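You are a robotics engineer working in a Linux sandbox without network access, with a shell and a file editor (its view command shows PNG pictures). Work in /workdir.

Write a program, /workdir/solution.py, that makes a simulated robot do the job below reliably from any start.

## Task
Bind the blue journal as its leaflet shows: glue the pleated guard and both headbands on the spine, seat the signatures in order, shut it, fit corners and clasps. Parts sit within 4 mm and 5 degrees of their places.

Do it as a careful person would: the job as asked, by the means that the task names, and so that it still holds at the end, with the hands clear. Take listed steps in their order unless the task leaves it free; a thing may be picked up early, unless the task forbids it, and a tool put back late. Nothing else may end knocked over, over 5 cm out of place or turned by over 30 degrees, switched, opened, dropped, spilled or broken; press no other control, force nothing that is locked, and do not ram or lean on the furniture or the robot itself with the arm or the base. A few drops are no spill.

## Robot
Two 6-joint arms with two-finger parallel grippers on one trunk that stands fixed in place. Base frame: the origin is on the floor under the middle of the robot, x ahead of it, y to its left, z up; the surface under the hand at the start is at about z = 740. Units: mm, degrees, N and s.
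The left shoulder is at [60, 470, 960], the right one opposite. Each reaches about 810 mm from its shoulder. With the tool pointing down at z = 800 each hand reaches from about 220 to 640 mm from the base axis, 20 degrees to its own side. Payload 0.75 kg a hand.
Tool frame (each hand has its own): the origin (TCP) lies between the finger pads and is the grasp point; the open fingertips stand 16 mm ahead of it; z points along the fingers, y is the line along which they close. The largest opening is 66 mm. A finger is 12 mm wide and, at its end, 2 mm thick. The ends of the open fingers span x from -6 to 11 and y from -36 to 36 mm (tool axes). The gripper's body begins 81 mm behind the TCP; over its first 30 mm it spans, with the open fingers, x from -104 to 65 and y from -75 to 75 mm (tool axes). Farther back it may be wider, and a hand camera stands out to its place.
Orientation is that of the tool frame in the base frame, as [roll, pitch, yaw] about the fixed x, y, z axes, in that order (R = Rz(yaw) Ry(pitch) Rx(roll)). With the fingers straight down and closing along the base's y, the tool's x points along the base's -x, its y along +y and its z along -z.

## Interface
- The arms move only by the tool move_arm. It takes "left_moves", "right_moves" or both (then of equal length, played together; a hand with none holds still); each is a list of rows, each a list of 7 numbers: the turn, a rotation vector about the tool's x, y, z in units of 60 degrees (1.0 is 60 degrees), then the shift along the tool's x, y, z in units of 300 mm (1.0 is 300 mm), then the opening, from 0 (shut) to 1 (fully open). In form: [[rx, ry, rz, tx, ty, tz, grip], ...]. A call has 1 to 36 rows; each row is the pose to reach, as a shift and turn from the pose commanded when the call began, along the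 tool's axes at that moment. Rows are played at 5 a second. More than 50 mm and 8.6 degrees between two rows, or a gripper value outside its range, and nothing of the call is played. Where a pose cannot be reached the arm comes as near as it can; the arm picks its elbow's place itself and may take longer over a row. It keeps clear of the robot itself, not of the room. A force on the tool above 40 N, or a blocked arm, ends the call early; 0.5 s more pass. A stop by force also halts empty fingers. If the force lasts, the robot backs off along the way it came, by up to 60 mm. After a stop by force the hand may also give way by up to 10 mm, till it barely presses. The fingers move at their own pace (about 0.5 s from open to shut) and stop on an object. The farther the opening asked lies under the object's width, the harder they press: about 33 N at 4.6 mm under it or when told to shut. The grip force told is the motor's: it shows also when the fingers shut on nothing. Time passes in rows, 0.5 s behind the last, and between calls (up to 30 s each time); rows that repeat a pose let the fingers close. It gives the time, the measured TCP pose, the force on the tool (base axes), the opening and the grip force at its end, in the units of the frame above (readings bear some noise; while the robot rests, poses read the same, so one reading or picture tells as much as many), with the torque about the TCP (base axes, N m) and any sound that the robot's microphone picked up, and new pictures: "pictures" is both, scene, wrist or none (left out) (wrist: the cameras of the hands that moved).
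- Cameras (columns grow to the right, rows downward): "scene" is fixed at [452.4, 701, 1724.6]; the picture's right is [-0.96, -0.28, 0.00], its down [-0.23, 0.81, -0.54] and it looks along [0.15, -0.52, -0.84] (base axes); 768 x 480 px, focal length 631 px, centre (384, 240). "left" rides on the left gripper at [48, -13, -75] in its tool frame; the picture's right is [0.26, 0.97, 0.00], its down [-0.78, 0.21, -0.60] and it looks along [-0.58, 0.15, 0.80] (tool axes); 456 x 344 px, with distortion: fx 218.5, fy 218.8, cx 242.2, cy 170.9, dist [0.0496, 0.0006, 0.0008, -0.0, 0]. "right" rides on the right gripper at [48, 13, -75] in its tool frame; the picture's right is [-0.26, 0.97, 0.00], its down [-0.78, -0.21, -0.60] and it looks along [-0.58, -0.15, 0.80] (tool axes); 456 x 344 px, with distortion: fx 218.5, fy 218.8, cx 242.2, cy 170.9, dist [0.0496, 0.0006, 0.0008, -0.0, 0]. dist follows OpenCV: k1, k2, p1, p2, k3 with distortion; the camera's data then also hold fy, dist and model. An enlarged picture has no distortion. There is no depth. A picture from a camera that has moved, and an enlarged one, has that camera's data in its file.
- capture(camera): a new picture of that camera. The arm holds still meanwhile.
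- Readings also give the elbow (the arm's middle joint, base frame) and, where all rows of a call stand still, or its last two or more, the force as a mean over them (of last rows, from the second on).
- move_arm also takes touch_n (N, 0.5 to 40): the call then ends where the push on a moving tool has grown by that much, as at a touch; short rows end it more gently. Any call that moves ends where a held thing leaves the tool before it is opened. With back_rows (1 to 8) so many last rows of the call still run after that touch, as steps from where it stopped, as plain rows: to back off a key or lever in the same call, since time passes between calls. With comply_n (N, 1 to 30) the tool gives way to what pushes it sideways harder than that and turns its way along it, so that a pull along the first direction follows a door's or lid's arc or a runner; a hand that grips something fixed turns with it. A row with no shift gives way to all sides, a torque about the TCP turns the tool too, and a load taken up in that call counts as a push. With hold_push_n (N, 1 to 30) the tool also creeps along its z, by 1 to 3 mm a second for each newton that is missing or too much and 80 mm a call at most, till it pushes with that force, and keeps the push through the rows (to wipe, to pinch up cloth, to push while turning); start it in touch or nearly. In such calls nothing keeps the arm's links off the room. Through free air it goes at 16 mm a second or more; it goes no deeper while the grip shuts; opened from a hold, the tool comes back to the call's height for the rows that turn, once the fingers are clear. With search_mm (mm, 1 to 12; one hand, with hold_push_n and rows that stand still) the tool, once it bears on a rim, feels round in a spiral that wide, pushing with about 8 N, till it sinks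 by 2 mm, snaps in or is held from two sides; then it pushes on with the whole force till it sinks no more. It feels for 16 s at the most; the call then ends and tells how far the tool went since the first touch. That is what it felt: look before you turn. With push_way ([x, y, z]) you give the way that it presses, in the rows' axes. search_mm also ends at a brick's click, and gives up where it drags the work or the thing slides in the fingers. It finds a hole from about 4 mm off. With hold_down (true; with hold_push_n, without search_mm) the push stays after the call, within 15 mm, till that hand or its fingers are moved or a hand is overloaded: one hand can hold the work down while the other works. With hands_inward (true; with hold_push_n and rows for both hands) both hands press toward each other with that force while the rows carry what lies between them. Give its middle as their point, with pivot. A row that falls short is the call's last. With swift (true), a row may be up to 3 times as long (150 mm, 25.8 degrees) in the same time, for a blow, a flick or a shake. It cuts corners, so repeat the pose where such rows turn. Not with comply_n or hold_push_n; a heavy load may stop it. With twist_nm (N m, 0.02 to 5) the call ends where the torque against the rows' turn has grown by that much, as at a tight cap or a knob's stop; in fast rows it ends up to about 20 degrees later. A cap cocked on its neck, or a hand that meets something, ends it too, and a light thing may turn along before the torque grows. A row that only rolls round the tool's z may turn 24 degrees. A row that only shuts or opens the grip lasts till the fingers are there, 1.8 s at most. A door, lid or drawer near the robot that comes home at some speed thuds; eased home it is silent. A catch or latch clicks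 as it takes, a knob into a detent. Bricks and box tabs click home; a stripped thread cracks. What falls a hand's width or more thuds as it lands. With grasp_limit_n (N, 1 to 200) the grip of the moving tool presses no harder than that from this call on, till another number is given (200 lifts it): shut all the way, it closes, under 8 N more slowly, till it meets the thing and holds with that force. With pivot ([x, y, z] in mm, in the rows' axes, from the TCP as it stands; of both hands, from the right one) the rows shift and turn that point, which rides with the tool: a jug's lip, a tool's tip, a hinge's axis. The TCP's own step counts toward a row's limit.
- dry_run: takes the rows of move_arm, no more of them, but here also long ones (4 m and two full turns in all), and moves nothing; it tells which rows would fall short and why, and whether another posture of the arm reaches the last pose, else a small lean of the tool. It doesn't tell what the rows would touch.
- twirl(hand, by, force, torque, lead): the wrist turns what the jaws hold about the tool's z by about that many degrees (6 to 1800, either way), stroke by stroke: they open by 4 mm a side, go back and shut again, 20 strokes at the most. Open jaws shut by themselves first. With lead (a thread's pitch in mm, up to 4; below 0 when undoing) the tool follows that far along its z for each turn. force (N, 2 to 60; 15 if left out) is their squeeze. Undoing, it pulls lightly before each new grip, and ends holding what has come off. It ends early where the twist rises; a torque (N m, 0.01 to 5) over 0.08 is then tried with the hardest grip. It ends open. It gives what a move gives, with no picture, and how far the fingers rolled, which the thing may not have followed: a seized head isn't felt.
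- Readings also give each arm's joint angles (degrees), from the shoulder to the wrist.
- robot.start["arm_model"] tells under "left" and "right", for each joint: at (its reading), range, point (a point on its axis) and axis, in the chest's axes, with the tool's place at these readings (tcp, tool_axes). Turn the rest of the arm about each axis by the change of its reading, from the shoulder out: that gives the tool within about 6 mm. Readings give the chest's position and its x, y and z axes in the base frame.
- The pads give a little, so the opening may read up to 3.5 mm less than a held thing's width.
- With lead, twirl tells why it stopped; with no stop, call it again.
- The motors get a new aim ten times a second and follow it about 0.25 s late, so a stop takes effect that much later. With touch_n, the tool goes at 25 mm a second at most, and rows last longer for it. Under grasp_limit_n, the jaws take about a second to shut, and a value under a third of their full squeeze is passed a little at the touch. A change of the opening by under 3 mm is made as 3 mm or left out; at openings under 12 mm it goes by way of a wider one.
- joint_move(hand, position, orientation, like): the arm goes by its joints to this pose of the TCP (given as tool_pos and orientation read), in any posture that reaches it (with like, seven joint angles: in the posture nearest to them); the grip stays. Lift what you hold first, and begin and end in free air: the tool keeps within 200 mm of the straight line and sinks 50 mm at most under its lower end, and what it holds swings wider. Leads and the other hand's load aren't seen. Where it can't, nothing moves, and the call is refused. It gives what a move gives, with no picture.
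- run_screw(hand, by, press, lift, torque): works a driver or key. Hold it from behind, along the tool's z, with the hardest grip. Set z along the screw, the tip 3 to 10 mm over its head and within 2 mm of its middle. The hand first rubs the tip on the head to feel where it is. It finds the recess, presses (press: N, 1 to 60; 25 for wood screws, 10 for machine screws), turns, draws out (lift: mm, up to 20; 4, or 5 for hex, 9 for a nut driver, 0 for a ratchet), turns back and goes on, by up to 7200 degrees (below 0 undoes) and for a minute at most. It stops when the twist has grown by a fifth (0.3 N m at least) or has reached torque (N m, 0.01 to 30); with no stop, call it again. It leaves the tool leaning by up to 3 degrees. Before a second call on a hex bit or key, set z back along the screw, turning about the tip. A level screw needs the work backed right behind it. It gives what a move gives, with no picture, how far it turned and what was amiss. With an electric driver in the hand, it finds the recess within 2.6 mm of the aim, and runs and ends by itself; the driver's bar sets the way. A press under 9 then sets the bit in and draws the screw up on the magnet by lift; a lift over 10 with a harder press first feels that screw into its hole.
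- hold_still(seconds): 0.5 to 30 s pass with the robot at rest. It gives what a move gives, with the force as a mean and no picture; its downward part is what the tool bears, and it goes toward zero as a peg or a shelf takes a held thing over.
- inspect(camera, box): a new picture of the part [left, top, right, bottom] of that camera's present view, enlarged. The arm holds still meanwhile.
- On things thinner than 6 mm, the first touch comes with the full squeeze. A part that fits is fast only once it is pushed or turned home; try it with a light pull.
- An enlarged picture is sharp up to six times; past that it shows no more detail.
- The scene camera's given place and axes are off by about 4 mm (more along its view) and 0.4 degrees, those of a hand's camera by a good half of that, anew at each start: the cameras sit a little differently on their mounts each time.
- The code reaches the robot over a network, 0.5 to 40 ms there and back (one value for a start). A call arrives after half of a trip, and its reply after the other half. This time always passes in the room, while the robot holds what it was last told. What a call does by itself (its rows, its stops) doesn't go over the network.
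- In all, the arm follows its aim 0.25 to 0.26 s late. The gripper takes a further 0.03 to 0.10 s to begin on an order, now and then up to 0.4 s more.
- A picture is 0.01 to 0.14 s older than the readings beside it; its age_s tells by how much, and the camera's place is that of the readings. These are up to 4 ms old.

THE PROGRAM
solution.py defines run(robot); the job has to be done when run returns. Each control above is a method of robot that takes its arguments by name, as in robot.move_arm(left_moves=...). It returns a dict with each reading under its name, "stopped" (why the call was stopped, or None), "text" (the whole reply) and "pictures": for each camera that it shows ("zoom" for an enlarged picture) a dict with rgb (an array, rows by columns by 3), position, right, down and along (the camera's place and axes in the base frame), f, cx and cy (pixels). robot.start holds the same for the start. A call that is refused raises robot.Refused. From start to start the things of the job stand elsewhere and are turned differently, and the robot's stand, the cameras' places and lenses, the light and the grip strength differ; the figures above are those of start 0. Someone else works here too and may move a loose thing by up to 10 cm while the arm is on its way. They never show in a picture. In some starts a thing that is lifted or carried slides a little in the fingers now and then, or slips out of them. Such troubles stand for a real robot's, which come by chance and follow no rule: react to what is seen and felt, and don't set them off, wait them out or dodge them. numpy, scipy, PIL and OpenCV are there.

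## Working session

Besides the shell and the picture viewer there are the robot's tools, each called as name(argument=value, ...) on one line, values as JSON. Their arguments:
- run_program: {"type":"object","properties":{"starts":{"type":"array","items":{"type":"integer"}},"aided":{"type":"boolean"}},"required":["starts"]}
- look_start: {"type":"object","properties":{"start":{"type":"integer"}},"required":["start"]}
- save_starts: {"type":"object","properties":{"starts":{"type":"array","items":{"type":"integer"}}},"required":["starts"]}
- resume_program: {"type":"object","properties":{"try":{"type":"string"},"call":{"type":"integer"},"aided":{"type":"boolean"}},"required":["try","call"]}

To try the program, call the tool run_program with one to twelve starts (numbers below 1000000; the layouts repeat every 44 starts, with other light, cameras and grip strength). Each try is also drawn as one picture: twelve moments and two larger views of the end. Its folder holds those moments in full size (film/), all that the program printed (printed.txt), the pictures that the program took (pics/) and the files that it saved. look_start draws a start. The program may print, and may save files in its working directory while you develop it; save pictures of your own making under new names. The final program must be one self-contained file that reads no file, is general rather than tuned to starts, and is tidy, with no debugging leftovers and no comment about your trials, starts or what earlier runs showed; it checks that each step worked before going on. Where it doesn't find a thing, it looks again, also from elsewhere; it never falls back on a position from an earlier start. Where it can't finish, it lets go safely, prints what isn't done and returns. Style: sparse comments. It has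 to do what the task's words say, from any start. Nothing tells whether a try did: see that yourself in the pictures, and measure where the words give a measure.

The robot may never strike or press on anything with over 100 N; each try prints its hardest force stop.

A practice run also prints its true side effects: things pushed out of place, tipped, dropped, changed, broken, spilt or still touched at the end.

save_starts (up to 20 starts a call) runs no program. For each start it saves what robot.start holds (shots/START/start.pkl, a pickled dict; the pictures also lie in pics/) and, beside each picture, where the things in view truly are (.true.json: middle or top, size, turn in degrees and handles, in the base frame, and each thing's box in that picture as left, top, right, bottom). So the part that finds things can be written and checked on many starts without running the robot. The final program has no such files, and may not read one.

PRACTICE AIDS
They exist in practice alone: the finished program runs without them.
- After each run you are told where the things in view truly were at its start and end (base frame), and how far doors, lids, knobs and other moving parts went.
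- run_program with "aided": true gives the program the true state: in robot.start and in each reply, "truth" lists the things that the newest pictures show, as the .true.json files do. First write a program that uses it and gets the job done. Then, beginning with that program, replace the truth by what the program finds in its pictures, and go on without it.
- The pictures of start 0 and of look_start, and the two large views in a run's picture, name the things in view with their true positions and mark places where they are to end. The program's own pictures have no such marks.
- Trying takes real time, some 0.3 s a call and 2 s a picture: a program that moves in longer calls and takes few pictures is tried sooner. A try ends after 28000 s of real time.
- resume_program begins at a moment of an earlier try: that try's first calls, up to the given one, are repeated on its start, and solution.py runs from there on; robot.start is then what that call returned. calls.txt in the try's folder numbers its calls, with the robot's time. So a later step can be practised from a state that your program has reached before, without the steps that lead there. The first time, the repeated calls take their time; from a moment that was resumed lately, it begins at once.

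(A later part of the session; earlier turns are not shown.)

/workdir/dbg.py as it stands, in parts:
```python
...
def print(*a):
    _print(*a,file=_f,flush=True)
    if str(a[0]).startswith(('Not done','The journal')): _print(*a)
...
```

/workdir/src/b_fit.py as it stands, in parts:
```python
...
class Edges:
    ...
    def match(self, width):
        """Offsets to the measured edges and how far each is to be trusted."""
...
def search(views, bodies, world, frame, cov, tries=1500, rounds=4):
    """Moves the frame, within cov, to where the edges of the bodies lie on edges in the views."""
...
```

View /workdir/v/m.png

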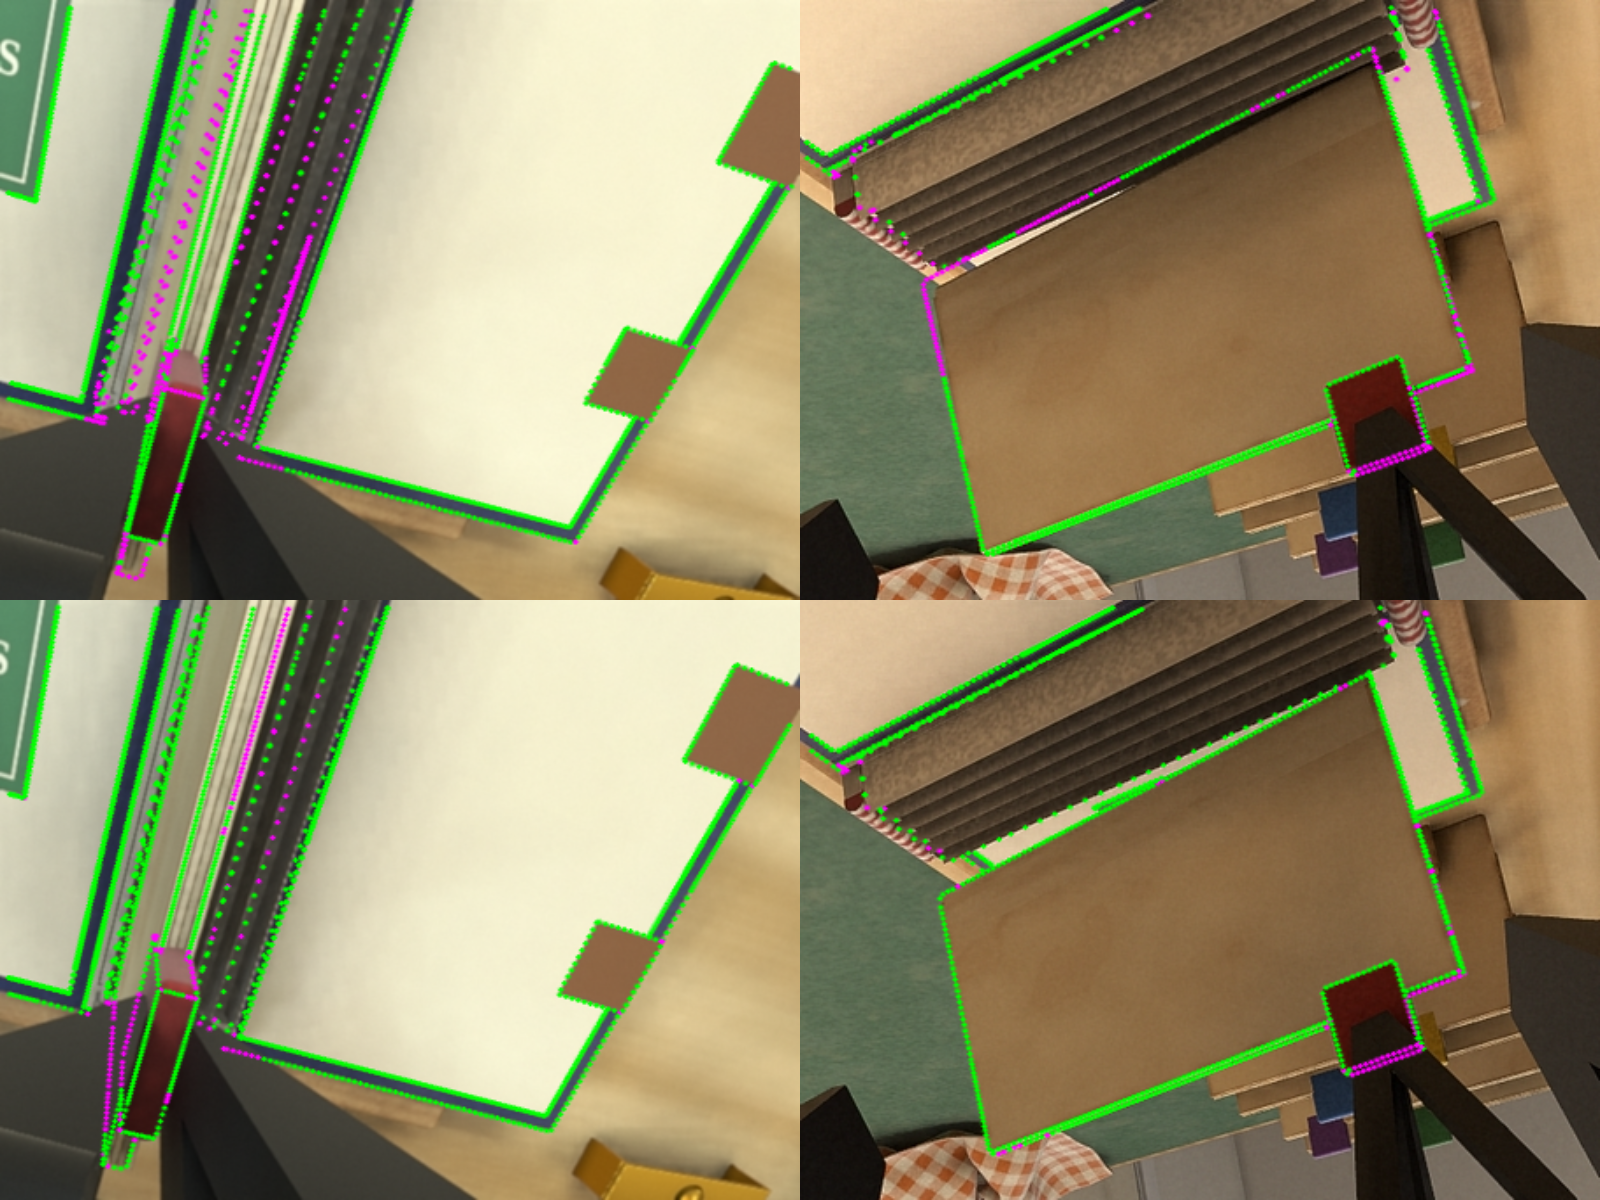

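resume_program(try="058_start41", call=604, aided=true)

```text
start 41: the program ran to its end; ended at 689 s after 5 calls; force stops 0; side effects: signature is still touched; picture: runs/061_start41/film.png
truly, at the start (base frame, mm): pleated guard middle [477.0, -70.0, 757.0], turned -88.0 degrees; striped headband middle [597.0, -143.0, 748.0], turned -90.0 degrees; striped headband middle [435.0, -200.0, 756.0], turned -18.0 degrees; red tabbed signature middle [442.0, 389.0, 800.0], turned -90.0 degrees; yellow tabbed signature middle [442.0, 313.0, 800.0], turned -90.0 degrees; green tabbed signature middle [442.0, 465.0, 800.0], turned -90.0 degrees; blue tabbed signature middle [442.0, 351.0, 800.0], turned -90.0 degrees; purple tabbed signature middle [442.0, 427.0, 800.0], turned -90.0 degrees; brass corner middle [391.0, -170.0, 776.0], turned -90.0 degrees; brass corner middle [323.0, -170.0, 776.0], turned 90.0 degrees; brass corner middle [391.0, -230.0, 776.0], turned -90.0 degrees; brass corner middle [323.0, -230.0, 776.0], turned 90.0 degrees; brass clasp middle [357.0, -85.0, 760.0], turned -86.0 degrees; brass clasp middle [307.0, -85.0, 760.0], turned -95.0 degrees; case back board middle [452.0, 36.0, 772.0], turned to -0.0 degrees (shut 90.0, open 0.0); blue journal case middle [452.0, 115.0, 772.0], turned -90.0 degrees
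truly, at the end (base frame, mm): pleated guard middle [365.0, -7.0, 783.0], turned -89.0 degrees; striped headband middle [446.0, -5.0, 782.0], turned -89.0 degrees; striped headband middle [284.0, -7.0, 782.0], turned 91.0 degrees; red tabbed signature middle [365.0, 7.0, 854.0], turned -87.0 degrees; yellow tabbed signature middle [353.0, 191.0, 800.0], turned -90.0 degrees; green tabbed signature middle [352.0, 343.0, 800.0], turned -90.0 degrees; blue tabbed signature middle [353.0, 229.0, 800.0], turned -90.0 degrees; purple tabbed signature middle [352.0, 302.0, 800.0], turned -90.0 degrees; brass corner middle [305.0, -292.0, 776.0], turned -90.0 degrees; brass corner middle [236.0, -293.0, 776.0], turned 90.0 degrees; brass corner middle [237.0, -353.0, 776.0], turned 90.0 degrees; brass clasp middle [270.0, -207.0, 760.0], turned -86.0 degrees; brass clasp middle [220.0, -208.0, 760.0], turned -95.0 degrees; blue journal case middle [365.0, -6.0, 772.0], turned -89.0 degrees; case front board middle [363.0, 73.0, 772.0], turned to -0.0 degrees (shut 90.0, open 0.0); binding board middle [344.0, -7.0, 767.0], turned -90.0 degrees
truly, parts that move: case back board turns from 90 (shut) to 0 (open) degrees: -0 at the start, -0 to -0 on the way, -0 at the end; case front board turns from 90 (shut) to 0 (open) degrees: -0 at the start, -0 to -0 on the way, -0 at the end
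{'left_tool_pos': [316.4, 11.8, 905.9], 'left_orientation': [-177.6, -12.0, 1.7], 'left_force': [4.9, -9.8, 0.0], 'left_moment': [0.12, 0.12, 0.03], 'left_finger_gap': 3.8, 'left_gripper_force': 32.8, 'left_joint angles': [65.3, 35.5, 0.0, 67.7, -12.5, 74.6, -109.7], 'left_elbow': [152.8, 268.0, 1169.9]}
{'name': 'pleated guard', 'centre': [365.0, -7.0, 783.0], 'yaw': -89.0, 'tilt': 0, 'foot_top_z': [774.0, 793.0]}
{'name': 'striped headband', 'centre': [446.0, -5.0, 782.0], 'yaw': -89.0, 'tilt': 0, 'foot_top_z': [774.0, 789.0]}
{'name': 'striped headband', 'centre': [284.0, -7.0, 782.0], 'yaw': 91.0, 'tilt': 0, 'foot_top_z': [774.0, 789.0]}
{'name': 'red tabbed signature', 'centre': [365.0, 7.0, 854.0], 'yaw': -87.0, 'tilt': 3, 'foot_top_z': [798.0, 910.0]}
{'name': 'blue journal case', 'centre': [365.0, -6.0, 772.0], 'yaw': -89.0, 'tilt': 0, 'foot_top_z': [770.0, 774.0]}
{'name': 'case front board', 'centre': [363.0, 73.0, 772.0], 'moves': 'turns', 'axis': [1.0, 0.02, 0.0], 'pivot': [364.0, 17.0, 774.0], 'now': -0.0, 'shut_open': [90.0, 0.0]}
```

resume_program(try="058_start41", call=605, aided=true)

```text
start 41: the program ran to its end; ended at 690 s after 5 calls; force stops 0; side effects: signature is still touched; picture: runs/062_start41/film.png
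truly, at the start (base frame, mm): pleated guard middle [477.0, -70.0, 757.0], turned -88.0 degrees; striped headband middle [597.0, -143.0, 748.0], turned -90.0 degrees; striped headband middle [435.0, -200.0, 756.0], turned -18.0 degrees; red tabbed signature middle [442.0, 389.0, 800.0], turned -90.0 degrees; yellow tabbed signature middle [442.0, 313.0, 800.0], turned -90.0 degrees; green tabbed signature middle [442.0, 465.0, 800.0], turned -90.0 degrees; blue tabbed signature middle [442.0, 351.0, 800.0], turned -90.0 degrees; purple tabbed signature middle [442.0, 427.0, 800.0], turned -90.0 degrees; brass corner middle [391.0, -170.0, 776.0], turned -90.0 degrees; brass corner middle [323.0, -170.0, 776.0], turned 90.0 degrees; brass corner middle [391.0, -230.0, 776.0], turned -90.0 degrees; brass corner middle [323.0, -230.0, 776.0], turned 90.0 degrees; brass clasp middle [357.0, -85.0, 760.0], turned -86.0 degrees; brass clasp middle [307.0, -85.0, 760.0], turned -95.0 degrees; case back board middle [452.0, 36.0, 772.0], turned to -0.0 degrees (shut 90.0, open 0.0); blue journal case middle [452.0, 115.0, 772.0], turned -90.0 degrees
truly, at the end (base frame, mm): pleated guard middle [365.0, -7.0, 783.0], turned -89.0 degrees; striped headband middle [446.0, -5.0, 782.0], turned -89.0 degrees; striped headband middle [284.0, -7.0, 782.0], turned 91.0 degrees; red tabbed signature middle [365.0, 8.0, 853.0], turned -88.0 degrees; yellow tabbed signature middle [353.0, 191.0, 800.0], turned -90.0 degrees; green tabbed signature middle [352.0, 343.0, 800.0], turned -90.0 degrees; blue tabbed signature middle [353.0, 229.0, 800.0], turned -90.0 degrees; purple tabbed signature middle [352.0, 302.0, 800.0], turned -90.0 degrees; brass corner middle [305.0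, -292.0, 776.0], turned -90.0 degrees; brass corner middle [236.0, -293.0, 776.0], turned 90.0 degrees; brass corner middle [237.0, -353.0, 776.0], turned 90.0 degrees; brass clasp middle [270.0, -207.0, 760.0], turned -86.0 degrees; brass clasp middle [220.0, -208.0, 760.0], turned -95.0 degrees; blue journal case middle [365.0, -6.0, 772.0], turned -89.0 degrees; case front board middle [363.0, 73.0, 772.0], turned to -0.0 degrees (shut 90.0, open 0.0); binding board middle [344.0, -7.0, 767.0], turned -90.0 degrees
truly, parts that move: case back board turns from 90 (shut) to 0 (open) degrees: -0 at the start, -0 to -0 on the way, -0 at the end; case front board turns from 90 (shut) to 0 (open) degrees: -0 at the start, -0 to -0 on the way, -0 at the end
{'left_tool_pos': [316.7, 12.7, 905.3], 'left_orientation': [-177.4, -12.1, 1.6], 'left_force': [2.0, -3.4, 2.1], 'left_moment': [0.13, 0.11, 0.03], 'left_finger_gap': 3.8, 'left_gripper_force': 32.8, 'left_joint angles': [65.3, 35.5, 0.0, 67.9, -12.7, 74.5, -109.7], 'left_elbow': [152.8, 268.0, 1169.9]}
{'name': 'pleated guard', 'centre': [365.0, -7.0, 783.0], 'yaw': -89.0, 'tilt': 0, 'foot_top_z': [774.0, 793.0]}
{'name': 'striped headband', 'centre': [446.0, -5.0, 782.0], 'yaw': -89.0, 'tilt': 0, 'foot_top_z': [774.0, 789.0]}
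{'name': 'striped headband', 'centre': [284.0, -7.0, 782.0], 'yaw': 91.0, 'tilt': 0, 'foot_top_z': [774.0, 789.0]}
{'name': 'red tabbed signature', 'centre': [365.0, 8.0, 853.0], 'yaw': -88.0, 'tilt': 3, 'foot_top_z': [797.0, 910.0]}
{'name': 'blue journal case', 'centre': [365.0, -6.0, 772.0], 'yaw': -89.0, 'tilt': 0, 'foot_top_z': [770.0, 774.0]}
{'name': 'case front board', 'centre': [363.0, 73.0, 772.0], 'moves': 'turns', 'axis': [1.0, 0.02, 0.0], 'pivot': [364.0, 17.0, 774.0], 'now': -0.0, 'shut_open': [90.0, 0.0]}
```

```bash
cd /workdir && cat > t81.py <<'E'
import glob,re,sys,numpy as np
np.set_printoptions(precision=1,suppress=True,linewidth=190)
rows=[]
vec=lambda l:np.array([float(x) for x in re.search(r'miss=\[(.*?)\]',l).group(1).split()])
for f in sorted(sum((glob.glob(f'runs/{a}_start*/log.txt') for a in sys.argv[1:]),[])):
    step=None
    for l in open(f):
        m=re.match(r'== (\d+)',l)
        if m: step=int(m.group(1))
        if l.startswith('  bring') and 'signature' in l: b=vec(l);tilt=float(re.search(r'est=\[.*?\]\[\S+ (\S+)\]',l).group(1)) if 'est=' in l else np.nan
        if l.startswith('  seat ') and not np.isnan(tilt):
            s=vec(l);way=np.sign(tilt);tab=24*(step-8);w=np.radians(b[3:])
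            lead,trail=(-(b[1]+w[2]*(u*73-tab)+100*w[0]) for u in(way,-way))
            rows.append((step,way,lead,trail,s[2]>4,f[5:-8],b))
for way in(1,-1):
  for st in range(6,11):
    r=[x for x in rows if x[0]==st and x[1]==way];a=np.array([x[2] for x in r])
    print(way,st,len(r),'lead mean %.1f sd %.1f'%(a.mean(),a.std()),'blocked:',[round(float(x[2]),1) for x in r if x[4]])
a=np.array([x[2] for x in rows]);print(np.percentile(a,[1,5,25,50,75,95,99]))
print(np.mean([x[6] for x in rows],0),np.std([x[6] for x in rows],0))
E
python3 t81.py 052 053 054 055 056 057 059
```

```text
1 6 32 lead mean 0.1 sd 0.5 blocked: [0.4]
1 7 30 lead mean -0.1 sd 0.4 blocked: [0.2, -0.7]
1 8 19 lead mean 0.3 sd 0.4 blocked: []
1 9 21 lead mean 0.1 sd 0.4 blocked: [0.2]
1 10 24 lead mean -0.1 sd 0.4 blocked: [0.2, -0.6, -0.4]
-1 6 7 lead mean 0.3 sd 0.4 blocked: []
-1 7 13 lead mean 0.1 sd 0.4 blocked: [0.2]
-1 8 20 lead mean 0.2 sd 0.5 blocked: [1.2]
-1 9 20 lead mean 0.1 sd 0.5 blocked: [-0.5, 0.1]
-1 10 20 lead mean -0.1 sd 0.5 blocked: [0.3, -0.7]
[-0.9 -0.7 -0.3  0.1  0.3  0.8  1.2]
[-0.1  0.1  0.1 -0.1 -0.1 -0. ] [0.3 0.3 0.4 0.1 0.1 0.2]
```

```bash
cd /workdir; grep -h "^  seat " runs/05[2-9]_start*/log.txt | python3 -c "
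import sys,re,numpy as np
np.set_printoptions(precision=1,suppress=True)
a=np.array([[float(x) for x in re.search(r'miss=\[(.*?)\]',l).group(1).split()] for l in sys.stdin]);a=a[a[:,2]<4];print(a.mean(0),a.std(0))"; grep -h "^  seated " runs/05[2-9]_start*/log.txt | python3 -c "
import sys,re,numpy as np
np.set_printoptions(precision=1,suppress=True)
a=np.array([[float(x) for x in re.search(r' d=\[(.*?)\]',l).group(1).split()] for l in sys.stdin]);print(a.mean(0),a.std(0),np.percentile(a[:,3],[1,10,25,50,75,90,99]))"; python3 t70.py 052 053 054 057 059 | cut -c1-230
```

```text
[ 0.1  0.1  0.8 -0.  -0.1 -0.1] [1.  0.7 1.2 0.2 0.2 0.2]
[-0.3 -0.3 -1.   0.2  0.2 -0.6] [1.  1.3 0.7 1.7 0.6 0.5] [-3.8 -1.8 -0.7  0.   0.9  2.8  4. ]
052_start72 G 1.0,-.0T1 z10 B(out) 2.3,0.9 cov 90.5 89.7 | S 1.0,-3.4T4 .0,-3.2T4 -.0,-3.0T3 -.0,-2.8T4 1.0,-2.6T3 | C .0,.9 .0,1.1 | K max 1.9 n4 z[100, 105]
053_start102 G 1.0,-1.0 z9 B(out) -0.7,0.4 1.3,-1.4 cov 90.3 89.7 | S .3,-3.4T3 .1,-3.2T3 -.1,-3.0T3 .7,-2.8T3 -.5,-2.6T3 | C -.0,-1.0 -1.0,-.9 | K max 2.1 n4 z[100, 105]
053_start103 G .3,-.0 z9 B(out) -0.4,-0.8 1.0,-1.2 cov 89.7 91.1 | S .5,-.4 -.6,-.2 -.7,.0 -.7,.2 .2,.4 | C -.6,2.7 -.7,1.3 | K max 1.7 n4 z[100, 105]
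053_start104 G -.5,-1.0 z9 B(out) 0.8,0.3 -0.1,0.7 cov 91.6 90.3 | S -.1,.6T2 -.3,.8T2 -.5,1.0T2 -.7,-.8 .1,-.6 | C -.5,-.1 -.5,-1.9 | K max 2.4 n4 z[100, 105]
053_start107 G .5,-3.0 z9 B(out) 0.8,-0.1 cov 90.1 90.1 | S .7,-.4T3 -.4,-.2T3 .5,-.0T3 -.6,-2.8 -.7,-2.6 | C -.5,.4 -.5,-.4 | K max 0.9 n4 z[100, 105]
053_start113 G .5,-2.0 z9 B(out) -1.2,-0.3 cov 89.5 90.5 | S -.2,.6T3 .7,.8T3 .5,1.0T3 1.3,.2T3 1.2,-1.6 | C -.5,.7 -.5,1.3 | K max 2.2 n4 z[100, 105]
053_start114 G .0,.0 z9 B(out) 0.4,-0.1 1.4,0.2 cov 89.0 91.2 | S -.2,1.6T3 -.6,-.2 -1.0,.1 -.3,1.2T1 .4,2.4T3 | C -.8,3.4 -1.0,1.7 | K max 4.0 n4 z[100, 105]
053_start88 G .0,.0 z9 B(out) 1.3,-0.2 cov 88.4 91.9 | S -.9,.6 -.9,-.2 -1.0,.0 -1.1,.2 -1.1,.4 | C -1.0,4.3 .0,3.7 | K max 4.0 n4 z[100, 105]
053_start90 G .5,-1.0 z9 B(out) 0.8,-0.4 -0.2,0.4 cov 89.0 91.5 | S -.1,-.4 .7,.8T1 .6,2.0T3 .3,-.8 1.0,-.6 | C -.4,3.0 -.4,3.1 | K max 3.0 n4 z[100, 105]
053_start91 G .0,1.0 z9 B(out) 0.3,1.0 0.3,1.0 cov 89.3 | S .0,2.6T2 -1.0,.8 -1.0,1.0 .0,1.2 -1.0,.4 | C .0,2.0 -1.0,2.0 | K max 2.7 n4 z[100, 105]
053_start94 G .5,.0 z11 B(out) 0.8,-0.6 0.8,0.6 cov 90.7 90.9 | S .2,-.4 .4,-.2 .5,.0 .6,.2 -.2,-.6 | C -6.5,1.2 -7.5,1.5 | K max 72.5 n4 z[-22, 100, 105]
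053_start97 G 1.8,-1.0 z9 B(out) 2.1,0.3 0.5,1.7 cov 88.9 | S .9,-1.4 .9,-1.2 .8,-.0T1 .8,1.2T3 1.7,1.4T3 | C -.2,3.7 -1.2,2.3 | K max 2.8 n4 z[100, 105]
053_start98 G .5,-.0 z9 B(out) 1.8,-0.8 0.8,-0.2 cov 92.0 88.2 | S .6,.6T2 .6,-1.2 -.5,.0 -.6,-.8 -.6,-.6 | C -.5,-3.3 -.5,-3.7 | K max 321.3 n4 z[2, 100, 105]
054_start100 G .5,-1.0 z9 B(out) 0.8,-0.5 -1.2,-0.6 cov 89.8 91.2 | S .8,1.6T3 1.6,.8T2 1.5,-1.0 .4,-.8 .2,-.6 | C .5,2.6 .5,2.4 | K max 2.0 n4 z[100, 105]
054_start101 G .3,-1.0 z9 B(out) -0.0,0.3 0.6,-1.3 cov 91.7 91.5 | S -.3,-1.4 .5,-.2T1 -.6,1.0T3 1.1,-.8 .9,-.6 | C -.6,2.1 -.6,2.9 | K max 2.6 n4 z[100, 105]
054_start102 G .5,-1.0 z9 B(out) 1.8,-1.1T7 0.8,-0.9 cov 89.3 90.7 | S -.3,-.4 -.4,.8T1 -.5,2.0T3 .4,1.2T3 1.3,1.4T3 | C -.5,1.4 .5,1.6 | K max 2.3 n4 z[100, 105]
054_start107 G 1.5,-.0 z9 B(out) -1.2,0.4T2 cov 90.0 89.7 | S 1.8,-.4 .6,-.2 1.5,1.0T1 .4,2.2T3 .2,.4T1 | C -.5,-.4 -.5,-.6 | K max 1.4 n4 z[100, 105]
054_start110 G .5,-.0 z9 B(out) 0.8,0.5 -0.2,-0.5 cov 91.7 90.8 | S -.1,-.4 -.3,-.2 -.5,.0 -.7,.2 -1.0,-.6 | C .4,-2.0 .5,-1.0 | K max 2.0 n4 z[100, 105]
054_start111 G .7,-.0 z9 B(out) -0.4,-1.3 cov 88.9 92.0 | S -.2,1.6T2 -.3,1.8T3 -.3,-1.0 -.4,-.8 .5,-.6 | C -1.3,3.7 -.3,3.3 | K max 3.1 n4 z[100, 105]
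054_start113 G .6,-1.0 z9 B(out) 0.6,0.6 cov 92.0 90.6 | S -.1,-.4T1 -.2,.8T2 .7,2.0T3 -.5,1.2T3 1.4,1.4T3 | C -1.3,1.4 -.3,.6 | K max 4.0 n4 z[100, 105]
054_start88 G -.0,-1.0 z9 B(out) 0.3,1.4 cov 91.6 89.2 | S .4,.6T2 .2,.8T3 -1.0,1.0T3 -.2,.2T2 .5,-1.6 | C -.1,-3.0 -1.0,-1.9 | K max 3.2 n4 z[100, 105]
054_start94 G -.5,-1.0 z9 B(out) 1.8,0.4 -0.2,-1.4 cov 89.4 89.9 | S -.0,1.6T3 -1.3,.8T1 -.4,2.0T3 -.6,2.2T3 .1,1.4T3 | C -68.5,-198.1 -298.8,-206.2T180 | K max 324.1 n4 z[-716, -14, 2]
054_start95 G .5,-.0 z9 B(out) -0.2,1.4 1.8,-1.4T10 cov 90.0 90.4 | S 1.0,1.6T2 -.3,.8T2 1.5,-.0 .3,-.8 1.1,-.6 | C -1.5,1.1 .5,-.1 | K max 1.6 n4 z[100, 105]
054_start96 G .5,-1.0 z9 B(out) 0.8,-0.7 0.8,0.7 cov 91.0 89.8 | S -.4,.6T3 -.4,.8T3 -.5,1.0T3 -.5,1.2T3 .4,-1.6 | C .5,-1.3 -.5,-1.7 | K max 1.6 n4 z[100, 105]
054_start98 G .5,-.0 z9 B(out) 0.8,0.3 0.8,0.7 cov 89.7 91.4 | S -.2,-.4 .7,-.2 -.5,.0 -.7,-.8 .2,-.6 | C -1.4,3.3 .5,1.7 | K max 2.7 n4 z[100, 105]
057_start133 G .0,.0 z9 B(out) 2.3,0.0 1.3,-1.1 cov 90.2 90.5 | S .2,-.4 1.1,-.2 .0,.0 -.1,-.8 -.2,-.6 | C .0,.6 1.0,-.6 | K max 2.9 n4 z[100, 105]
057_start136 G 1.0,-1.0 z9 B(out) 2.3,-1.0 1.3,-1.1 cov 89.9 90.7 | S 1.2,.6T3 .1,.8T3 .0,1.0T3 -.1,1.2T3 .8,-1.6 | C .0,1.6 -1.0,1.4 | K max 1.3 n4 z[100, 105]
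057_start137 G 1.0,-1.0 z9 B(out) 0.4,-0.3 2.3,-0.7 cov 90.2 90.4 | S .5,1.6T3 .3,1.8T3 .1,2.0T3 -.2,1.2T3 .5,.4T2 | C .0,1.1 .0,.9 | K max 1.1 n4 z[100, 105]
057_start143 G .0,.0 z9 B(out) 1.3,-0.3 1.3,1.3 cov 90.8 90.3 | S -.5,1.6T2 .3,1.8T2 1.0,1.0T2 .8,-.8 -.4,-.6 | C 1.0,1.9 .0,1.1 | K max 2.3 n4 z[100, 105]
057_start149 G -.5,-1.0 z9 B(out) 0.8,0.2 0.8,-0.2 cov 89.4 90.5 | S -1.3,-.4 -.4,-1.2 -.5,.0T1 -.6,1.2T3 -.7,-.6 | C -.5,1.5 .5,.5 | K max 2.1 n4 z[100, 105]
057_start150 G 1.7,-.0 z9 B(out) -0.4,1.8 cov 90.2 90.4 | S .8,.6T1 .8,1.8T3 .7,2.0T2 .6,.2 1.5,-2.6T3 | C .7,.3 -.3,1.7 | K max 1.1 n4 z[100, 105]
057_start152 G .0,1.0 z9 B(out) 1.3,0.8 1.3,-0.8 cov 90.0 91.0 | S -.9,.6 -.9,1.8T1 .0,3.0T3 1.0,3.2T3 -.1,.4 | C -1.0,2.7 .0,2.3 | K max 1.9 n4 z[100, 105]
057_start153 G .5,-1.0 z9 B(out) 0.8,0.6 0.8,-0.6 cov 90.1 90.2 | S -.2,-1.4 -.4,-1.2 -.5,-1.0 -.7,-.8T1 .2,.4T2 | C -.5,.4 -.5,.6 | K max 1.5 n4 z[100, 105]
057_start156 G .9,-.0 z9 B(out) 0.4,-0.6 2.2,-0.4 cov 90.3 | S 1.0,-.4 -.1,-.2 -.1,.0 .8,.2 1.8,-2.6T3 | C -.1,.2 -.1,.8 | K max 1.3 n4 z[100, 105]
057_start159 G 1.5,-1.0 z9 B(out) 1.8,1.4 1.8,0.6 cov 90.4 89.9 | S .8,1.6T3 .6,-1.2 .5,-.0T1 .4,1.2T3 1.2,1.4T3 | C 1.5,.3 .5,-.4 | K max 2.5 n4 z[100, 105]
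057_start160 G -1.1,-1.0 z9 B(out) 0.2,-0.4 3.4,-0.6 cov 90.0 | S -2.0,-1.4 -1.1,-1.2 -1.1,-1.0 -1.2,-.8 -1.2,-1.6 | C -1.1,.8 -2.1,.2 | K max 2.2 n4 z[100, 105]
057_start163 G -.5,.0 z10 B(out) 1.8,0.6 cov 90.0 90.4 | S -.2,-.4 -.3,.8T1 -.5,2.0T3 -.6,2.2T3 -.8,-.6 | C -1.5,1.4 -1.5,.7 | K max 1.9 n4 z[100, 105]
059_start33 G -.0,-2.0 z9 B(out) 0.3,-0.5 0.3,-0.5 cov 90.0 90.6 | S -.8,-1.4 .1,-2.2 -.0,-1.0T1 -.1,.2T3 -.3,-1.6 | C .0,1.6 .0,.4 | K max 1.5 n4 z[100, 105]
059_start41 G 1.0,-1.0 z9 B(out) 2.3,-0.4 0.3,1.4 cov 89.7 91.1 | S .5,1.6T3 .3,1.8T3 .1,2.0T3 -.2,1.2T3 .6,.4T2 | C .0,1.0 .0,2.0 | K max 2.7 n4 z[100, 105]
```

```bash
cd /workdir && for d in 053_start107 053_start113 059_start33 057_start152; do echo "# $d"; sed -n '/^== 3/,/^== 4/p' runs/$d/log.txt | tail -16 | sed -E 's/-0\.0/0/g; s/([ [])0\.0/\10/g' | cut -c1-220; done
```

```text
# 053_start107
  look66 0.74 | tool [0.9 0.3 1.4 -0.2 0.1 -0.1] | glue bottle 0.73 [0.3 -0.8 0 0 0 -0.2]
  plan what=pleated guard n=272.00 cost=2.62 awk=1.55 slants=[5.0 5.0] at=[0 0 9.0] open=57.40
  look68 0.75 | tool [-0.3 -0.9 -0.6 0.2 0.1 0.1] | pleated guard 0.77 [0.8 0.7 -0.1 0 0 -0.2]
  look70 0.77 | tool [-0.1 -0.4 0.1 0 -0.1 0] | pleated guard 0.77 [-0.2 -0.1 -0.1 0 0 0]
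  take end=[-0.2 0 0 -0.2 0 0.2] gap=36.50 what=guard est=[390.5 -186.7 757.4][0 0] true=[385.0 -185.0 757.0]y-88T0
  look78 0.82 | tool [0 -0.4 0 -0.2 -0.1 -0.1] | tool [0.4 0.5 0.7 0 -0.1 -0.1] | pleated guard 0.77 [-0.5 -0.4 -0.4 0 0.1 -0.2] | case 0.90 [-0.3 -0.2 0 0 0 -0.1]
  look86 0.72 | tool [0 0 -0.4 -0.1 0 -0.2] | tool [0.3 0 -0.2 0 0 -0.1] | pleated guard 0.64 [0.1 0.1 -0.1 -0.1 0.1 0] | case 0.87 [0 -0.2 0 0 0 -0.1]
  bring miss=[-0.5 -0.1 -1.6 -0.2 0 0.2] what=guard est=[365.9 -1.5 795.3][0.2 0] true=[362.0 -1.0 795.0]y-91T0
  age age=108.60 drop=3.50
  down 8:0.0,0.1,-0.9 6:0.0,0.4,-0.8 4:0.3,0.9,1.0
  lower miss=[0.3 0.9 4.5 0.3 -0.2 -0.1] what=guard est=[365.7 -0.7 788.2][0.3 -0.2] true=[362.0 0 788.0]y-91T0
  down 2:0.3,0.9,4.5 1:-0.7,-0.5,3.3 0:-0.2,-1.0,3.3
  letgo miss=[-0.2 -1.0 3.3 -0.1 -0.1 0] what=guard est=[365.3 -2.6 787.1][-0.1 -0.1] true=[361.0 -2.0 787.0]y-90T0
  look94 0.82 | tool [0.2 -0.3 0 0 0.2 0] | tool [0.5 0.6 0.8 -0.1 -0.1 0] | pleated guard 0.76 [0.5 -0.9 -3.2 0.2 0.1 -0.2] | case 0.83 [0 0.3 0 0 0 0.1]
  fitted share=0.76 mm=2.01 degrees=0.24 what=guard est=[365.8 -3.3 783.9][0.1 0] true=[361.0 -2.0 783.0]y-90T0
== 4 a headband call 294 clock 341 cpu 56
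# 053_start113
  look74 0.63 | tool [2.4 -0.7 1.2 0.1 0.4 0] | glue bottle 0.78 [0.8 -0.2 0 0 0 0.5]
  plan what=pleated guard n=273.00 cost=3.02 awk=1.67 slants=[10.0 10.0] at=[0 0 9.0] open=57.40
  look76 0.78 | tool [-0.3 0 0.6 -0.4 0.1 -0.1] | pleated guard 0.79 [0 0.1 0 0 0 0.1]
  look78 0.73 | tool [-0.1 -0.6 -0.1 -0.1 0.1 0.1] | pleated guard 0.74 [0.2 -0.1 0 0 0 -0.2]
  take end=[0.7 1.3 0.4 0.2 -0.1 0.1] gap=36.70 what=guard est=[421.9 -232.2 757.5][0 0] true=[417.0 -228.0 758.0]y180T0
  look86 0.82 | tool [0.5 -0.1 -0.5 0 0.2 0] | tool [0.4 0.1 0.9 0.1 0 -0.1] | pleated guard 0.76 [-0.4 -0.2 -1.1 0.2 0.6 -0.1] | case 0.90 [0.2 -0.5 0 0 0 -0.1]
  look94 0.72 | tool [0.2 -0.1 -0.9 0 0.2 -0.1] | tool [0 -0.2 0 0 0 0] | pleated guard 0.63 [-0.7 -0.1 0.3 -0.1 0.2 0] | case 0.86 [0.1 -0.2 0 0 0 -0.1]
  bring miss=[-0.3 -0.4 -0.2 -0.1 0 0.2] what=guard est=[392.8 0.2 793.9][0.1 -0.1] true=[389.0 3.0 794.0]y-90T0
  age age=131.80 drop=3.50
  down 8:0.1,0.6,1.2 6:-0.2,0.4,0.3 4:-0.4,-0.6,-1.0
  lower miss=[-0.4 -0.6 2.5 -0.1 -0.2 0] what=guard est=[392.1 -0.8 786.2][-0.1 -0.2] true=[389.0 3.0 787.0]y-90T0
  down 2:-0.4,-0.6,2.5
  letgo miss=[-0.4 -0.6 2.5 -0.1 -0.2 0] what=guard est=[392.1 -0.8 786.2][-0.1 -0.2] true=[389.0 3.0 787.0]y-90T0
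  look102 0.78 | tool [0.3 0 0 0 0.2 -0.1] | tool [1.0 -0.4 0.4 -0.1 0 -0.2] | pleated guard 0.70 [0.4 -0.5 -2.6 0.3 0 -0.1] | case 0.78 [0.1 0.3 0.1 0 0 0]
  fitted share=0.70 mm=1.12 degrees=0.30 what=guard est=[392.6 -1.1 783.7][0.2 -0.2] true=[389.0 2.0 783.0]y-90T0
== 4 a headband call 324 clock 421 cpu 62
# 059_start33
  lower miss=[0.9 -0.1 0.7 0 -0.4 -0.1] what=bottle est=[431.3 -335.2 813.1][-0.5 -0.5] true=[423.0 -334.0 813.0]y-90T1
  opened [0.1 0 0.1 0 0 0]
  look97 0.69 | tool [0.1 -0.3 1.2 -0.1 0.1 0] | glue bottle 0.65 [-0.2 -1.5 0 0 0 1.3]
  plan what=pleated guard n=322.00 cost=2.37 awk=1.79 slants=[5.0 5.0] at=[0 0 9.0] open=57.40
  look99 0.78 | tool [-0.4 0.2 0 -0.3 -0.2 0] | pleated guard 0.79 [0.8 0.1 -0.1 0 0 0.2]
  look101 0.75 | tool [0.7 -1.3 1.1 -0.3 -0.2 0] | pleated guard 0.75 [0.4 -0.2 -0.1 0 0 0.3]
  take end=[-0.4 1.2 0.6 0 0 0.3] gap=36.70 what=guard est=[347.9 -220.9 757.5][0 0] true=[339.0 -219.0 758.0]y30T0
  look109 0.82 | tool [0.2 0.2 0 -0.1 0.2 0] | tool [0 -0.1 0.1 0 -0.2 0] | pleated guard 0.77 [0.1 -0.1 -1.5 0.1 0.7 0.2] | case 0.89 [-0.1 -0.2 0 0 0 0]
  look117 0.68 | tool [-0.4 -1.4 -0.3 0.5 0 0] | tool [0.3 0.1 0 -0.1 -0.1 0] | pleated guard 0.60 [-0.2 0 0 -0.1 0.2 -0.1] | case 0.80 [0.1 0.1 0 0 0 0]
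  bring miss=[0.4 0.1 -0.2 0.1 0.1 -0.1] what=guard est=[365.4 -0.2 794.8][-0.2 -0.1] true=[358.0 1.0 795.0]y90T1
  down 0:0.2,-1.1,-1.4 1:0.9,0.2,1.8 1:0.1,0.1,0.4
  letgo miss=[0.2 0.1 5.4 0.2 -0.1 0.1] age=109.10 what=guard est=[366.0 0 789.0][0.2 -0.1] true=[359.0 2.0 789.0]y90T0
  opened [-0.8 -2.3 -3.4 -0.8 0.2 -0.1]
  look125 0.8 | tool [0.5 0.5 -0.1 -0.1 0.3 0.1] | tool [-1.4 -1.3 0.3 -0.2 -0.2 -0.1] | pleated guard 0.75 [-0.3 -1.8 -0.1 0.1 -0.1 -0.3] | case 0.81 [-0.1 -0.2 0.1 0 0 0.1]
  fitted share=0.75 mm=1.66 degrees=0.28 what=guard est=[365.5 -2.0 783.6][0.1 -0.1] true=[358.0 -1.0 783.0]y90T0
== 4 a headband call 438 clock 555 cpu 89
# 057_start152
  lower miss=[0.9 -0.1 1.0 0 -0.4 0.5] what=bottle est=[448.2 -336.2 810.9][-0.7 1.5] true=[455.0 -333.0 814.0]y-92T0
  opened [-0.7 0.1 -3.1 0.2 0.1 -0.5]
  look89 0.74 | tool [0.5 1.0 2.5 -0.2 -0.2 -0.1] | glue bottle 0.90 [0.9 -3.8 0 0 0 0]
  plan what=pleated guard n=242.00 cost=2.89 awk=2.26 slants=[10.0 10.0] at=[0 0 9.0] open=57.40
  look91 0.75 | tool [-1.9 -2.2 -0.5 -0.1 -0.4 -0.2] | pleated guard 0.78 [-2.5 0.6 -0.1 0 0 -0.1]
  look93 0.74 | tool [-0.8 -0.6 -0.5 0.1 -0.1 -0.6] | pleated guard 0.78 [-0.2 0.1 -0.1 0 0 -0.3]
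  take end=[0.2 -0.3 0.7 0.1 0.1 -0.2] gap=36.80 what=guard est=[407.8 -189.1 757.4][0 0] true=[414.0 -185.0 757.0]y-88T0
  look101 0.81 | tool [0.5 1.0 -0.3 -0.2 0.3 0] | tool [1.9 2.4 1.2 0.1 0 -0.2] | pleated guard 0.77 [-0.5 -0.3 -0.6 0.3 0.5 0.1] | case 0.88 [0.8 1.6 0 0 0 -0.2]
  look109 0.73 | tool [0.4 0.3 -0.4 -0.1 0.1 0.1] | tool [0.1 -0.1 -0.1 0 0 0] | pleated guard 0.64 [0 0.1 -0.1 -0.1 0.2 0] | case 0.88 [0.1 0 0 0 0 0]
  bring miss=[0.1 -0.4 0 0 0 0.1] what=guard est=[385.1 1.7 794.6][0 0] true=[390.0 4.0 795.0]y-90T0
  down 0:0.7,0.7,0.9 1:0,-0.1,0.3
  letgo miss=[0 0 5.3 0.2 -0.1 -0.1] age=114.80 what=guard est=[385.2 1.3 789.0][0.2 -0.1] true=[390.0 3.0 789.0]y-90T0
  opened [-0.6 -1.4 -2.8 -0.5 0.2 0.1]
  look117 0.81 | tool [-0.1 -0.2 0.1 -0.1 0.1 -0.2] | tool [1.3 0.3 1.3 -0.1 0 -0.2] | pleated guard 0.77 [-0.1 0.7 0 0.2 -0.1 0.1] | case 0.83 [-0.1 -0.6 0.1 0 0 -0.1]
  fitted share=0.77 mm=0.66 degrees=0.28 what=guard est=[385.0 1.3 783.8][0.3 -0.2] true=[390.0 4.0 783.0]y-90T0
== 4 a headband call 396 clock 522 cpu 84
```

```bash
cd /workdir && cat > t82.py <<'E'
import glob,re,sys,numpy as np,collections
np.set_printoptions(precision=1,suppress=True,linewidth=190)
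D=collections.defaultdict(list)
vec=lambda l:np.array([float(x) for x in re.search(r'\[(.*?)\]',l).group(1).split()])
for f in sorted(sum((glob.glob(f'runs/{a}_start*/log.txt') for a in sys.argv[1:]),[])):
    L=open(f).readlines()
    for i,l in enumerate(L):
        if l.startswith('  opened') and 'what=' in L[i-1]:
            w=re.search(r'what=(\S+)',L[i-1]).group(1);D[w].append(vec(l))
            if w=='guard' and 'letgo' in L[i-1]:
                g=[x for x in L[i:i+4] if 'pleated guard' in x and 'look' in x][0]
                print(f[5:-8],vec(L[i-1]),vec(l),vec(g.split('pleated guard')[1]))
for k,v in D.items(): print(k,len(v),np.mean(v,0),np.std(v,0))
E
python3 t82.py 055 056 057 059; grep -n "^def play" -A48 src/e_hand.py
```

```text
057_start133 [-0.1  0.2  4.8 -0.   0.2  0.3] [ 0.9 -0.8 -1.2 -0.2 -0.2 -0.4] [-0.   0.1 -0.1  0.2 -0.2  0. ]
057_start136 [ 0.2 -0.   5.3 -0.  -0.2  0.3] [-0.3 -0.4 -1.8 -0.1  0.1  0. ] [-0.2 -0.7 -0.1  0.1 -0.1 -0.1]
057_start137 [-0.1  0.1  5.1  0.1 -0.2  0. ] [ 0.3 -1.7 -2.9 -0.5 -0.  -0.3] [ 0.1 -0.2 -0.1  0.  -0.2  0.1]
057_start143 [-0.6 -0.2  5.5 -0.2  0.1 -0.1] [-0.  -0.3 -2.7  0.1 -0.2  0.1] [ 0.3 -0.4 -0.1  0.  -0.1 -0.1]
057_start149 [-0.6 -0.2  5.3 -0.1  0.1  0.2] [-0.1 -0.4 -3.8  0.2 -0.   0.1] [ 0.2 -0.2 -0.1 -0.  -0.1 -0.1]
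057_start150 [ 0.4 -0.   5.2  0.   0.1  0.1] [-0.6 -0.8 -3.6 -0.2 -0.  -0.1] [-0.3 -0.1 -0.1 -0.1 -0.3  0.1]
057_start152 [ 0.  -0.   5.3  0.2 -0.1 -0.1] [-0.6 -1.4 -2.8 -0.5  0.2  0.1] [-0.1  0.7  0.   0.2 -0.1  0.1]
057_start153 [ 0.  -0.4  4.6 -0.1  0.1  0.2] [-0.7 -0.1 -2.5 -0.1 -0.2  0. ] [-0.1 -0.6 -0.   0.2 -0.2 -0. ]
057_start156 [0.2 0.1 5.7 0.2 0.1 0.2] [-0.1 -1.1 -2.4 -0.3  0.  -0.5] [-0.2 -0.4 -0.1  0.1 -0.2  0.1]
057_start159 [ 0.4 -0.4  5.4  0.1  0.1 -0. ] [-0.2 -2.  -3.5 -0.6  0.1  0. ] [-0.3 -0.2 -0.2  0.2 -0.1  0.3]
057_start160 [-0.2 -0.1  5.   0.1  0.   0. ] [-0.5 -1.1 -2.9 -0.4  0.1 -0. ] [-0.5 -0.5 -0.2  0.  -0.2  0.2]
057_start163 [ 0.2  0.3  5.9  0.2 -0.1 -0.2] [-0.6 -0.1 -3.1 -0.1 -0.1  0.2] [-0.6 -0.3  0.1  0.1 -0.   0.1]
059_start33 [ 0.2  0.1  5.4  0.2 -0.1  0.1] [-0.8 -2.3 -3.4 -0.8  0.2 -0.1] [-0.3 -1.8 -0.1  0.1 -0.1 -0.3]
059_start41 [ 0.6  0.7  6.   0.2 -0.   0.2] [-0.1 -1.8 -2.1 -0.5  0.  -0.3] [-0.5 -1.2 -0.2  0.1 -0.2 -0. ]
corner 64 [-0.1 -0.2 -1.2 -0.   0.   0. ] [0.5 0.6 1.5 0.2 0.2 0.2]
headband 55 [-0.  -0.1 -1.2 -0.  -0.   0. ] [0.6 0.7 1.1 0.2 0.2 0.2]
bottle 28 [-0.3 -0.2 -2.  -0.1  0.1 -0. ] [0.5 0.4 1.3 0.1 0.2 0.2]
guard 17 [-0.2 -0.9 -2.3 -0.2 -0.  -0.1] [0.4 0.7 1.2 0.3 0.1 0.2]
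signature 73 [-0.   0.2 -0.9  0.1  0.   0. ] [0.4 0.5 1.  0.2 0.2 0.1]
clasp 29 [-0.1 -0.3 -1.8 -0.1  0.   0. ] [0.3 0.4 1.  0.1 0.1 0.1]
248:def play(orders, **options):
249-    """Sends joint commands {hand: list}, all of one length, as rows; False if the robot ended the call early."""
250-    hands = list(orders)
251-    poses, last = [], np.array([h.order for h in hands])
252-    for step in np.stack(list(orders.values()), 1):
253-        d = np.array([gap_between(forward(h.side, a)[0], forward(h.side, b)[0]) for h, a, b in zip(hands, step, last)])
254-        n = int(max(np.linalg.norm(d[:, :3], axis=1).max() / 42, np.linalg.norm(d[:, 3:], axis=1).max() / 7.5,
255-                    np.abs(step - last).max() / 9)) + 1
256-        poses += [[forward(h.side, q)[0] for h, q in zip(hands, last + (step - last) * (k + 1) / n)] for k in range(n)]
257-        last = step
258-    for part in np.array_split(np.array(poses), (len(poses) + 21) // 22):
259-        rows = {h.name + '_moves': [[*(rotvec(D[:3, :3]) / 60).tolist(), *(D[:3, 3] / 300).tolist(), h.grip]
260-                                    for D in inv(h.aim) @ part[:, k]] for k, h in enumerate(hands)}
261-        hands[0].read(hands[0].robot.move_arm(**rows, **options))
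262-        for k, h in enumerate(hands):
263-            h.aim, h.order = part[-1, k], last[k]
264-        if not all([h.check('touch_n' in options) for h in hands]):
265-            return False
266-    return True
267-
268-
269-def zoomed(robot, name, given, camera, points, margin):
270-    size = np.array(given['rgb'].shape[1::-1], float)
271-    middle, half = size / 2, size / 2
272-    if points is not None:
273-        v = apply(inv(camera.T), points)
274-        uv = np.array([given['cx'], given['cy']]) + given['f'] * v[:, :2] / np.maximum(v[:, 2:], 20)
275-        low, high = np.clip(uv.min(0) - margin, 0, size), np.clip(uv.max(0) + margin, 0, size)
276-        half = size / 2 * np.clip(((high - low) / size).max(), 1 / 6, 1)
277-        middle = np.clip((low + high) / 2, half, size - half)
278-    box_ = [int(round(a)) for a in (*(middle - half), *(middle + half))]
279-    return View(robot.inspect(camera=name, box=box_)['pictures']['zoom'], camera)
```

```bash
cd /workdir && sed -n '415,439p' runs/059_start33/calls.txt | awk '{printf "%s%s(%.1f) ",$1,substr($4,1,1),$2}'; echo; sed -n '315,339p' runs/059_start41/calls.txt | awk '{printf "%s%s(%.1f) ",$1,substr($4,1,1),$2}'; ls runs/059_start33/ck_* | tr '\n' ' '; cat x.py; sed -n 1,27p src/e_hand.py
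```

```text
415i(534.9) 416m(539.3) 417j(540.0) 418j(540.8) 419m(541.9) 420j(542.7) 421j(543.4) 422m(544.5) 423j(545.3) 424j(546.0) 425m(547.2) 426j(548.0) 427j(548.7) 428m(550.0) 429m(551.7) 430m(554.9) 431i(554.9) 432i(555.1) 433i(555.1) 434i(555.1) 435i(555.1) 436i(555.3) 437i(555.3) 438i(555.3) 439m(560.2) 
315j(365.8) 316m(367.1) 317j(367.8) 318j(368.6) 319m(369.9) 320j(370.6) 321j(371.4) 322m(372.7) 323j(373.4) 324j(374.2) 325m(375.5) 326j(376.2) 327j(377.0) 328m(378.1) 329m(379.8) 330m(382.9) 331i(383.0) 332i(383.1) 333i(383.1) 334i(383.1) 335i(383.1) 336i(383.3) 337i(383.3) 338i(383.3) 339m(387.8) runs/059_start33/ck_0_0.pkl runs/059_start33/ck_10_846.pkl runs/059_start33/ck_11_899.pkl runs/059_start33/ck_12_920.pkl runs/059_start33/ck_13_939.pkl runs/059_start33/ck_14_943.pkl runs/059_start33/ck_15_1004.pkl runs/059_start33/ck_16_1054.pkl runs/059_start33/ck_17_1118.pkl runs/059_start33/ck_18_1173.pkl runs/059_start33/ck_19_1226.pkl runs/059_start33/ck_1_19.pkl runs/059_start33/ck_20_1287.pkl runs/059_start33/ck_2_233.pkl runs/059_start33/ck_2_74.pkl runs/059_start33/ck_3_259.pkl runs/059_start33/ck_4_438.pkl runs/059_start33/ck_5_592.pkl runs/059_start33/ck_6_638.pkl runs/059_start33/ck_7_697.pkl runs/059_start33/ck_8_744.pkl runs/059_start33/ck_9_792.pkl def run(robot):
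    b=Job(Proxy(robot));b.begin();b.station(b.right);h=b.right
    for part,up in zip(b.of(CORNER),(22,26,30,36)):
        plan=b.plan(h,part,[part.T]);b.take(h,part,plan.grip,lift=5)
        h.held=None;part.attach(b.board);part.local=part.origin;part.cov=NO_MARK
        h.shift((up-5)*Z,7);h.jaws(12);h.shift(40*Z)
        T=[t for t in b.robot.capture(camera='right')['truth'] if 'corner' in t['name']]
        print('  dropped from',up,[(t['centre'],t['yaw'],t['tilt']) for t in T if np.linalg.norm(np.subtract(t['centre'],part.middle))<45])
    b.park();keep('end',b.scene_view(apply(b.board.T,box((-160,0),(-380,-250),10))),b);dump()


# ---------------------------------------------------------------- one arm with its camera

HUB = np.array([450.0, 0.0, 800.0])
DRIFT = spread(0.8, 0.2)
SAG = np.array([0, -1.25, -0.45, 0, 0, 0])
FRICTION = np.array([0.18, 0.9, 0.25, 0.08, 0.08, 0.2])
SLACK = np.array([0.03, 0.1, 0.05, 0.05, 0.05, 0.05])
PINCH = np.array([3.85, 0, 11.0])
PLAY = np.array([0.3, 0.3, 0.3, 0.4, 0.4, 0.5])
LOWEST, HIGHEST = np.array([-170, -90, 5, -165, 16, -170]), np.array([170, 68, 170, 165, 122, 170])


class Trouble(Exception):
    pass


def picture_pose(picture):
    axes = np.array([picture['right'], picture['down'], picture['along']]).T
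    return pose(picture['position'], Rotation.from_matrix(axes).as_matrix())


def between(A, B, t):
    return nudge(A, t * gap_between(B, A))
```

```bash
cd /workdir && cat > solution.py <<'E'
import numpy as np
def run(robot):
    show=lambda n,r:print(n,r['clock'],r['right_tool_pos'],r['right_orientation'],r['right_finger_gap'],r['right_joint angles'])
    show('start',robot.start)
    show('hold',robot.hold_still(seconds=1.0))
    show('rows shut',robot.move_arm(right_moves=[[0]*7]*3))
    show('rows shut',robot.move_arm(right_moves=[[0]*7]*3))
    show('open',robot.move_arm(right_moves=[[0]*6+[49.7/66]]*3))
    show('open',robot.move_arm(right_moves=[[0]*6+[49.7/66]]*3))
E
```

```text
(no output)
```

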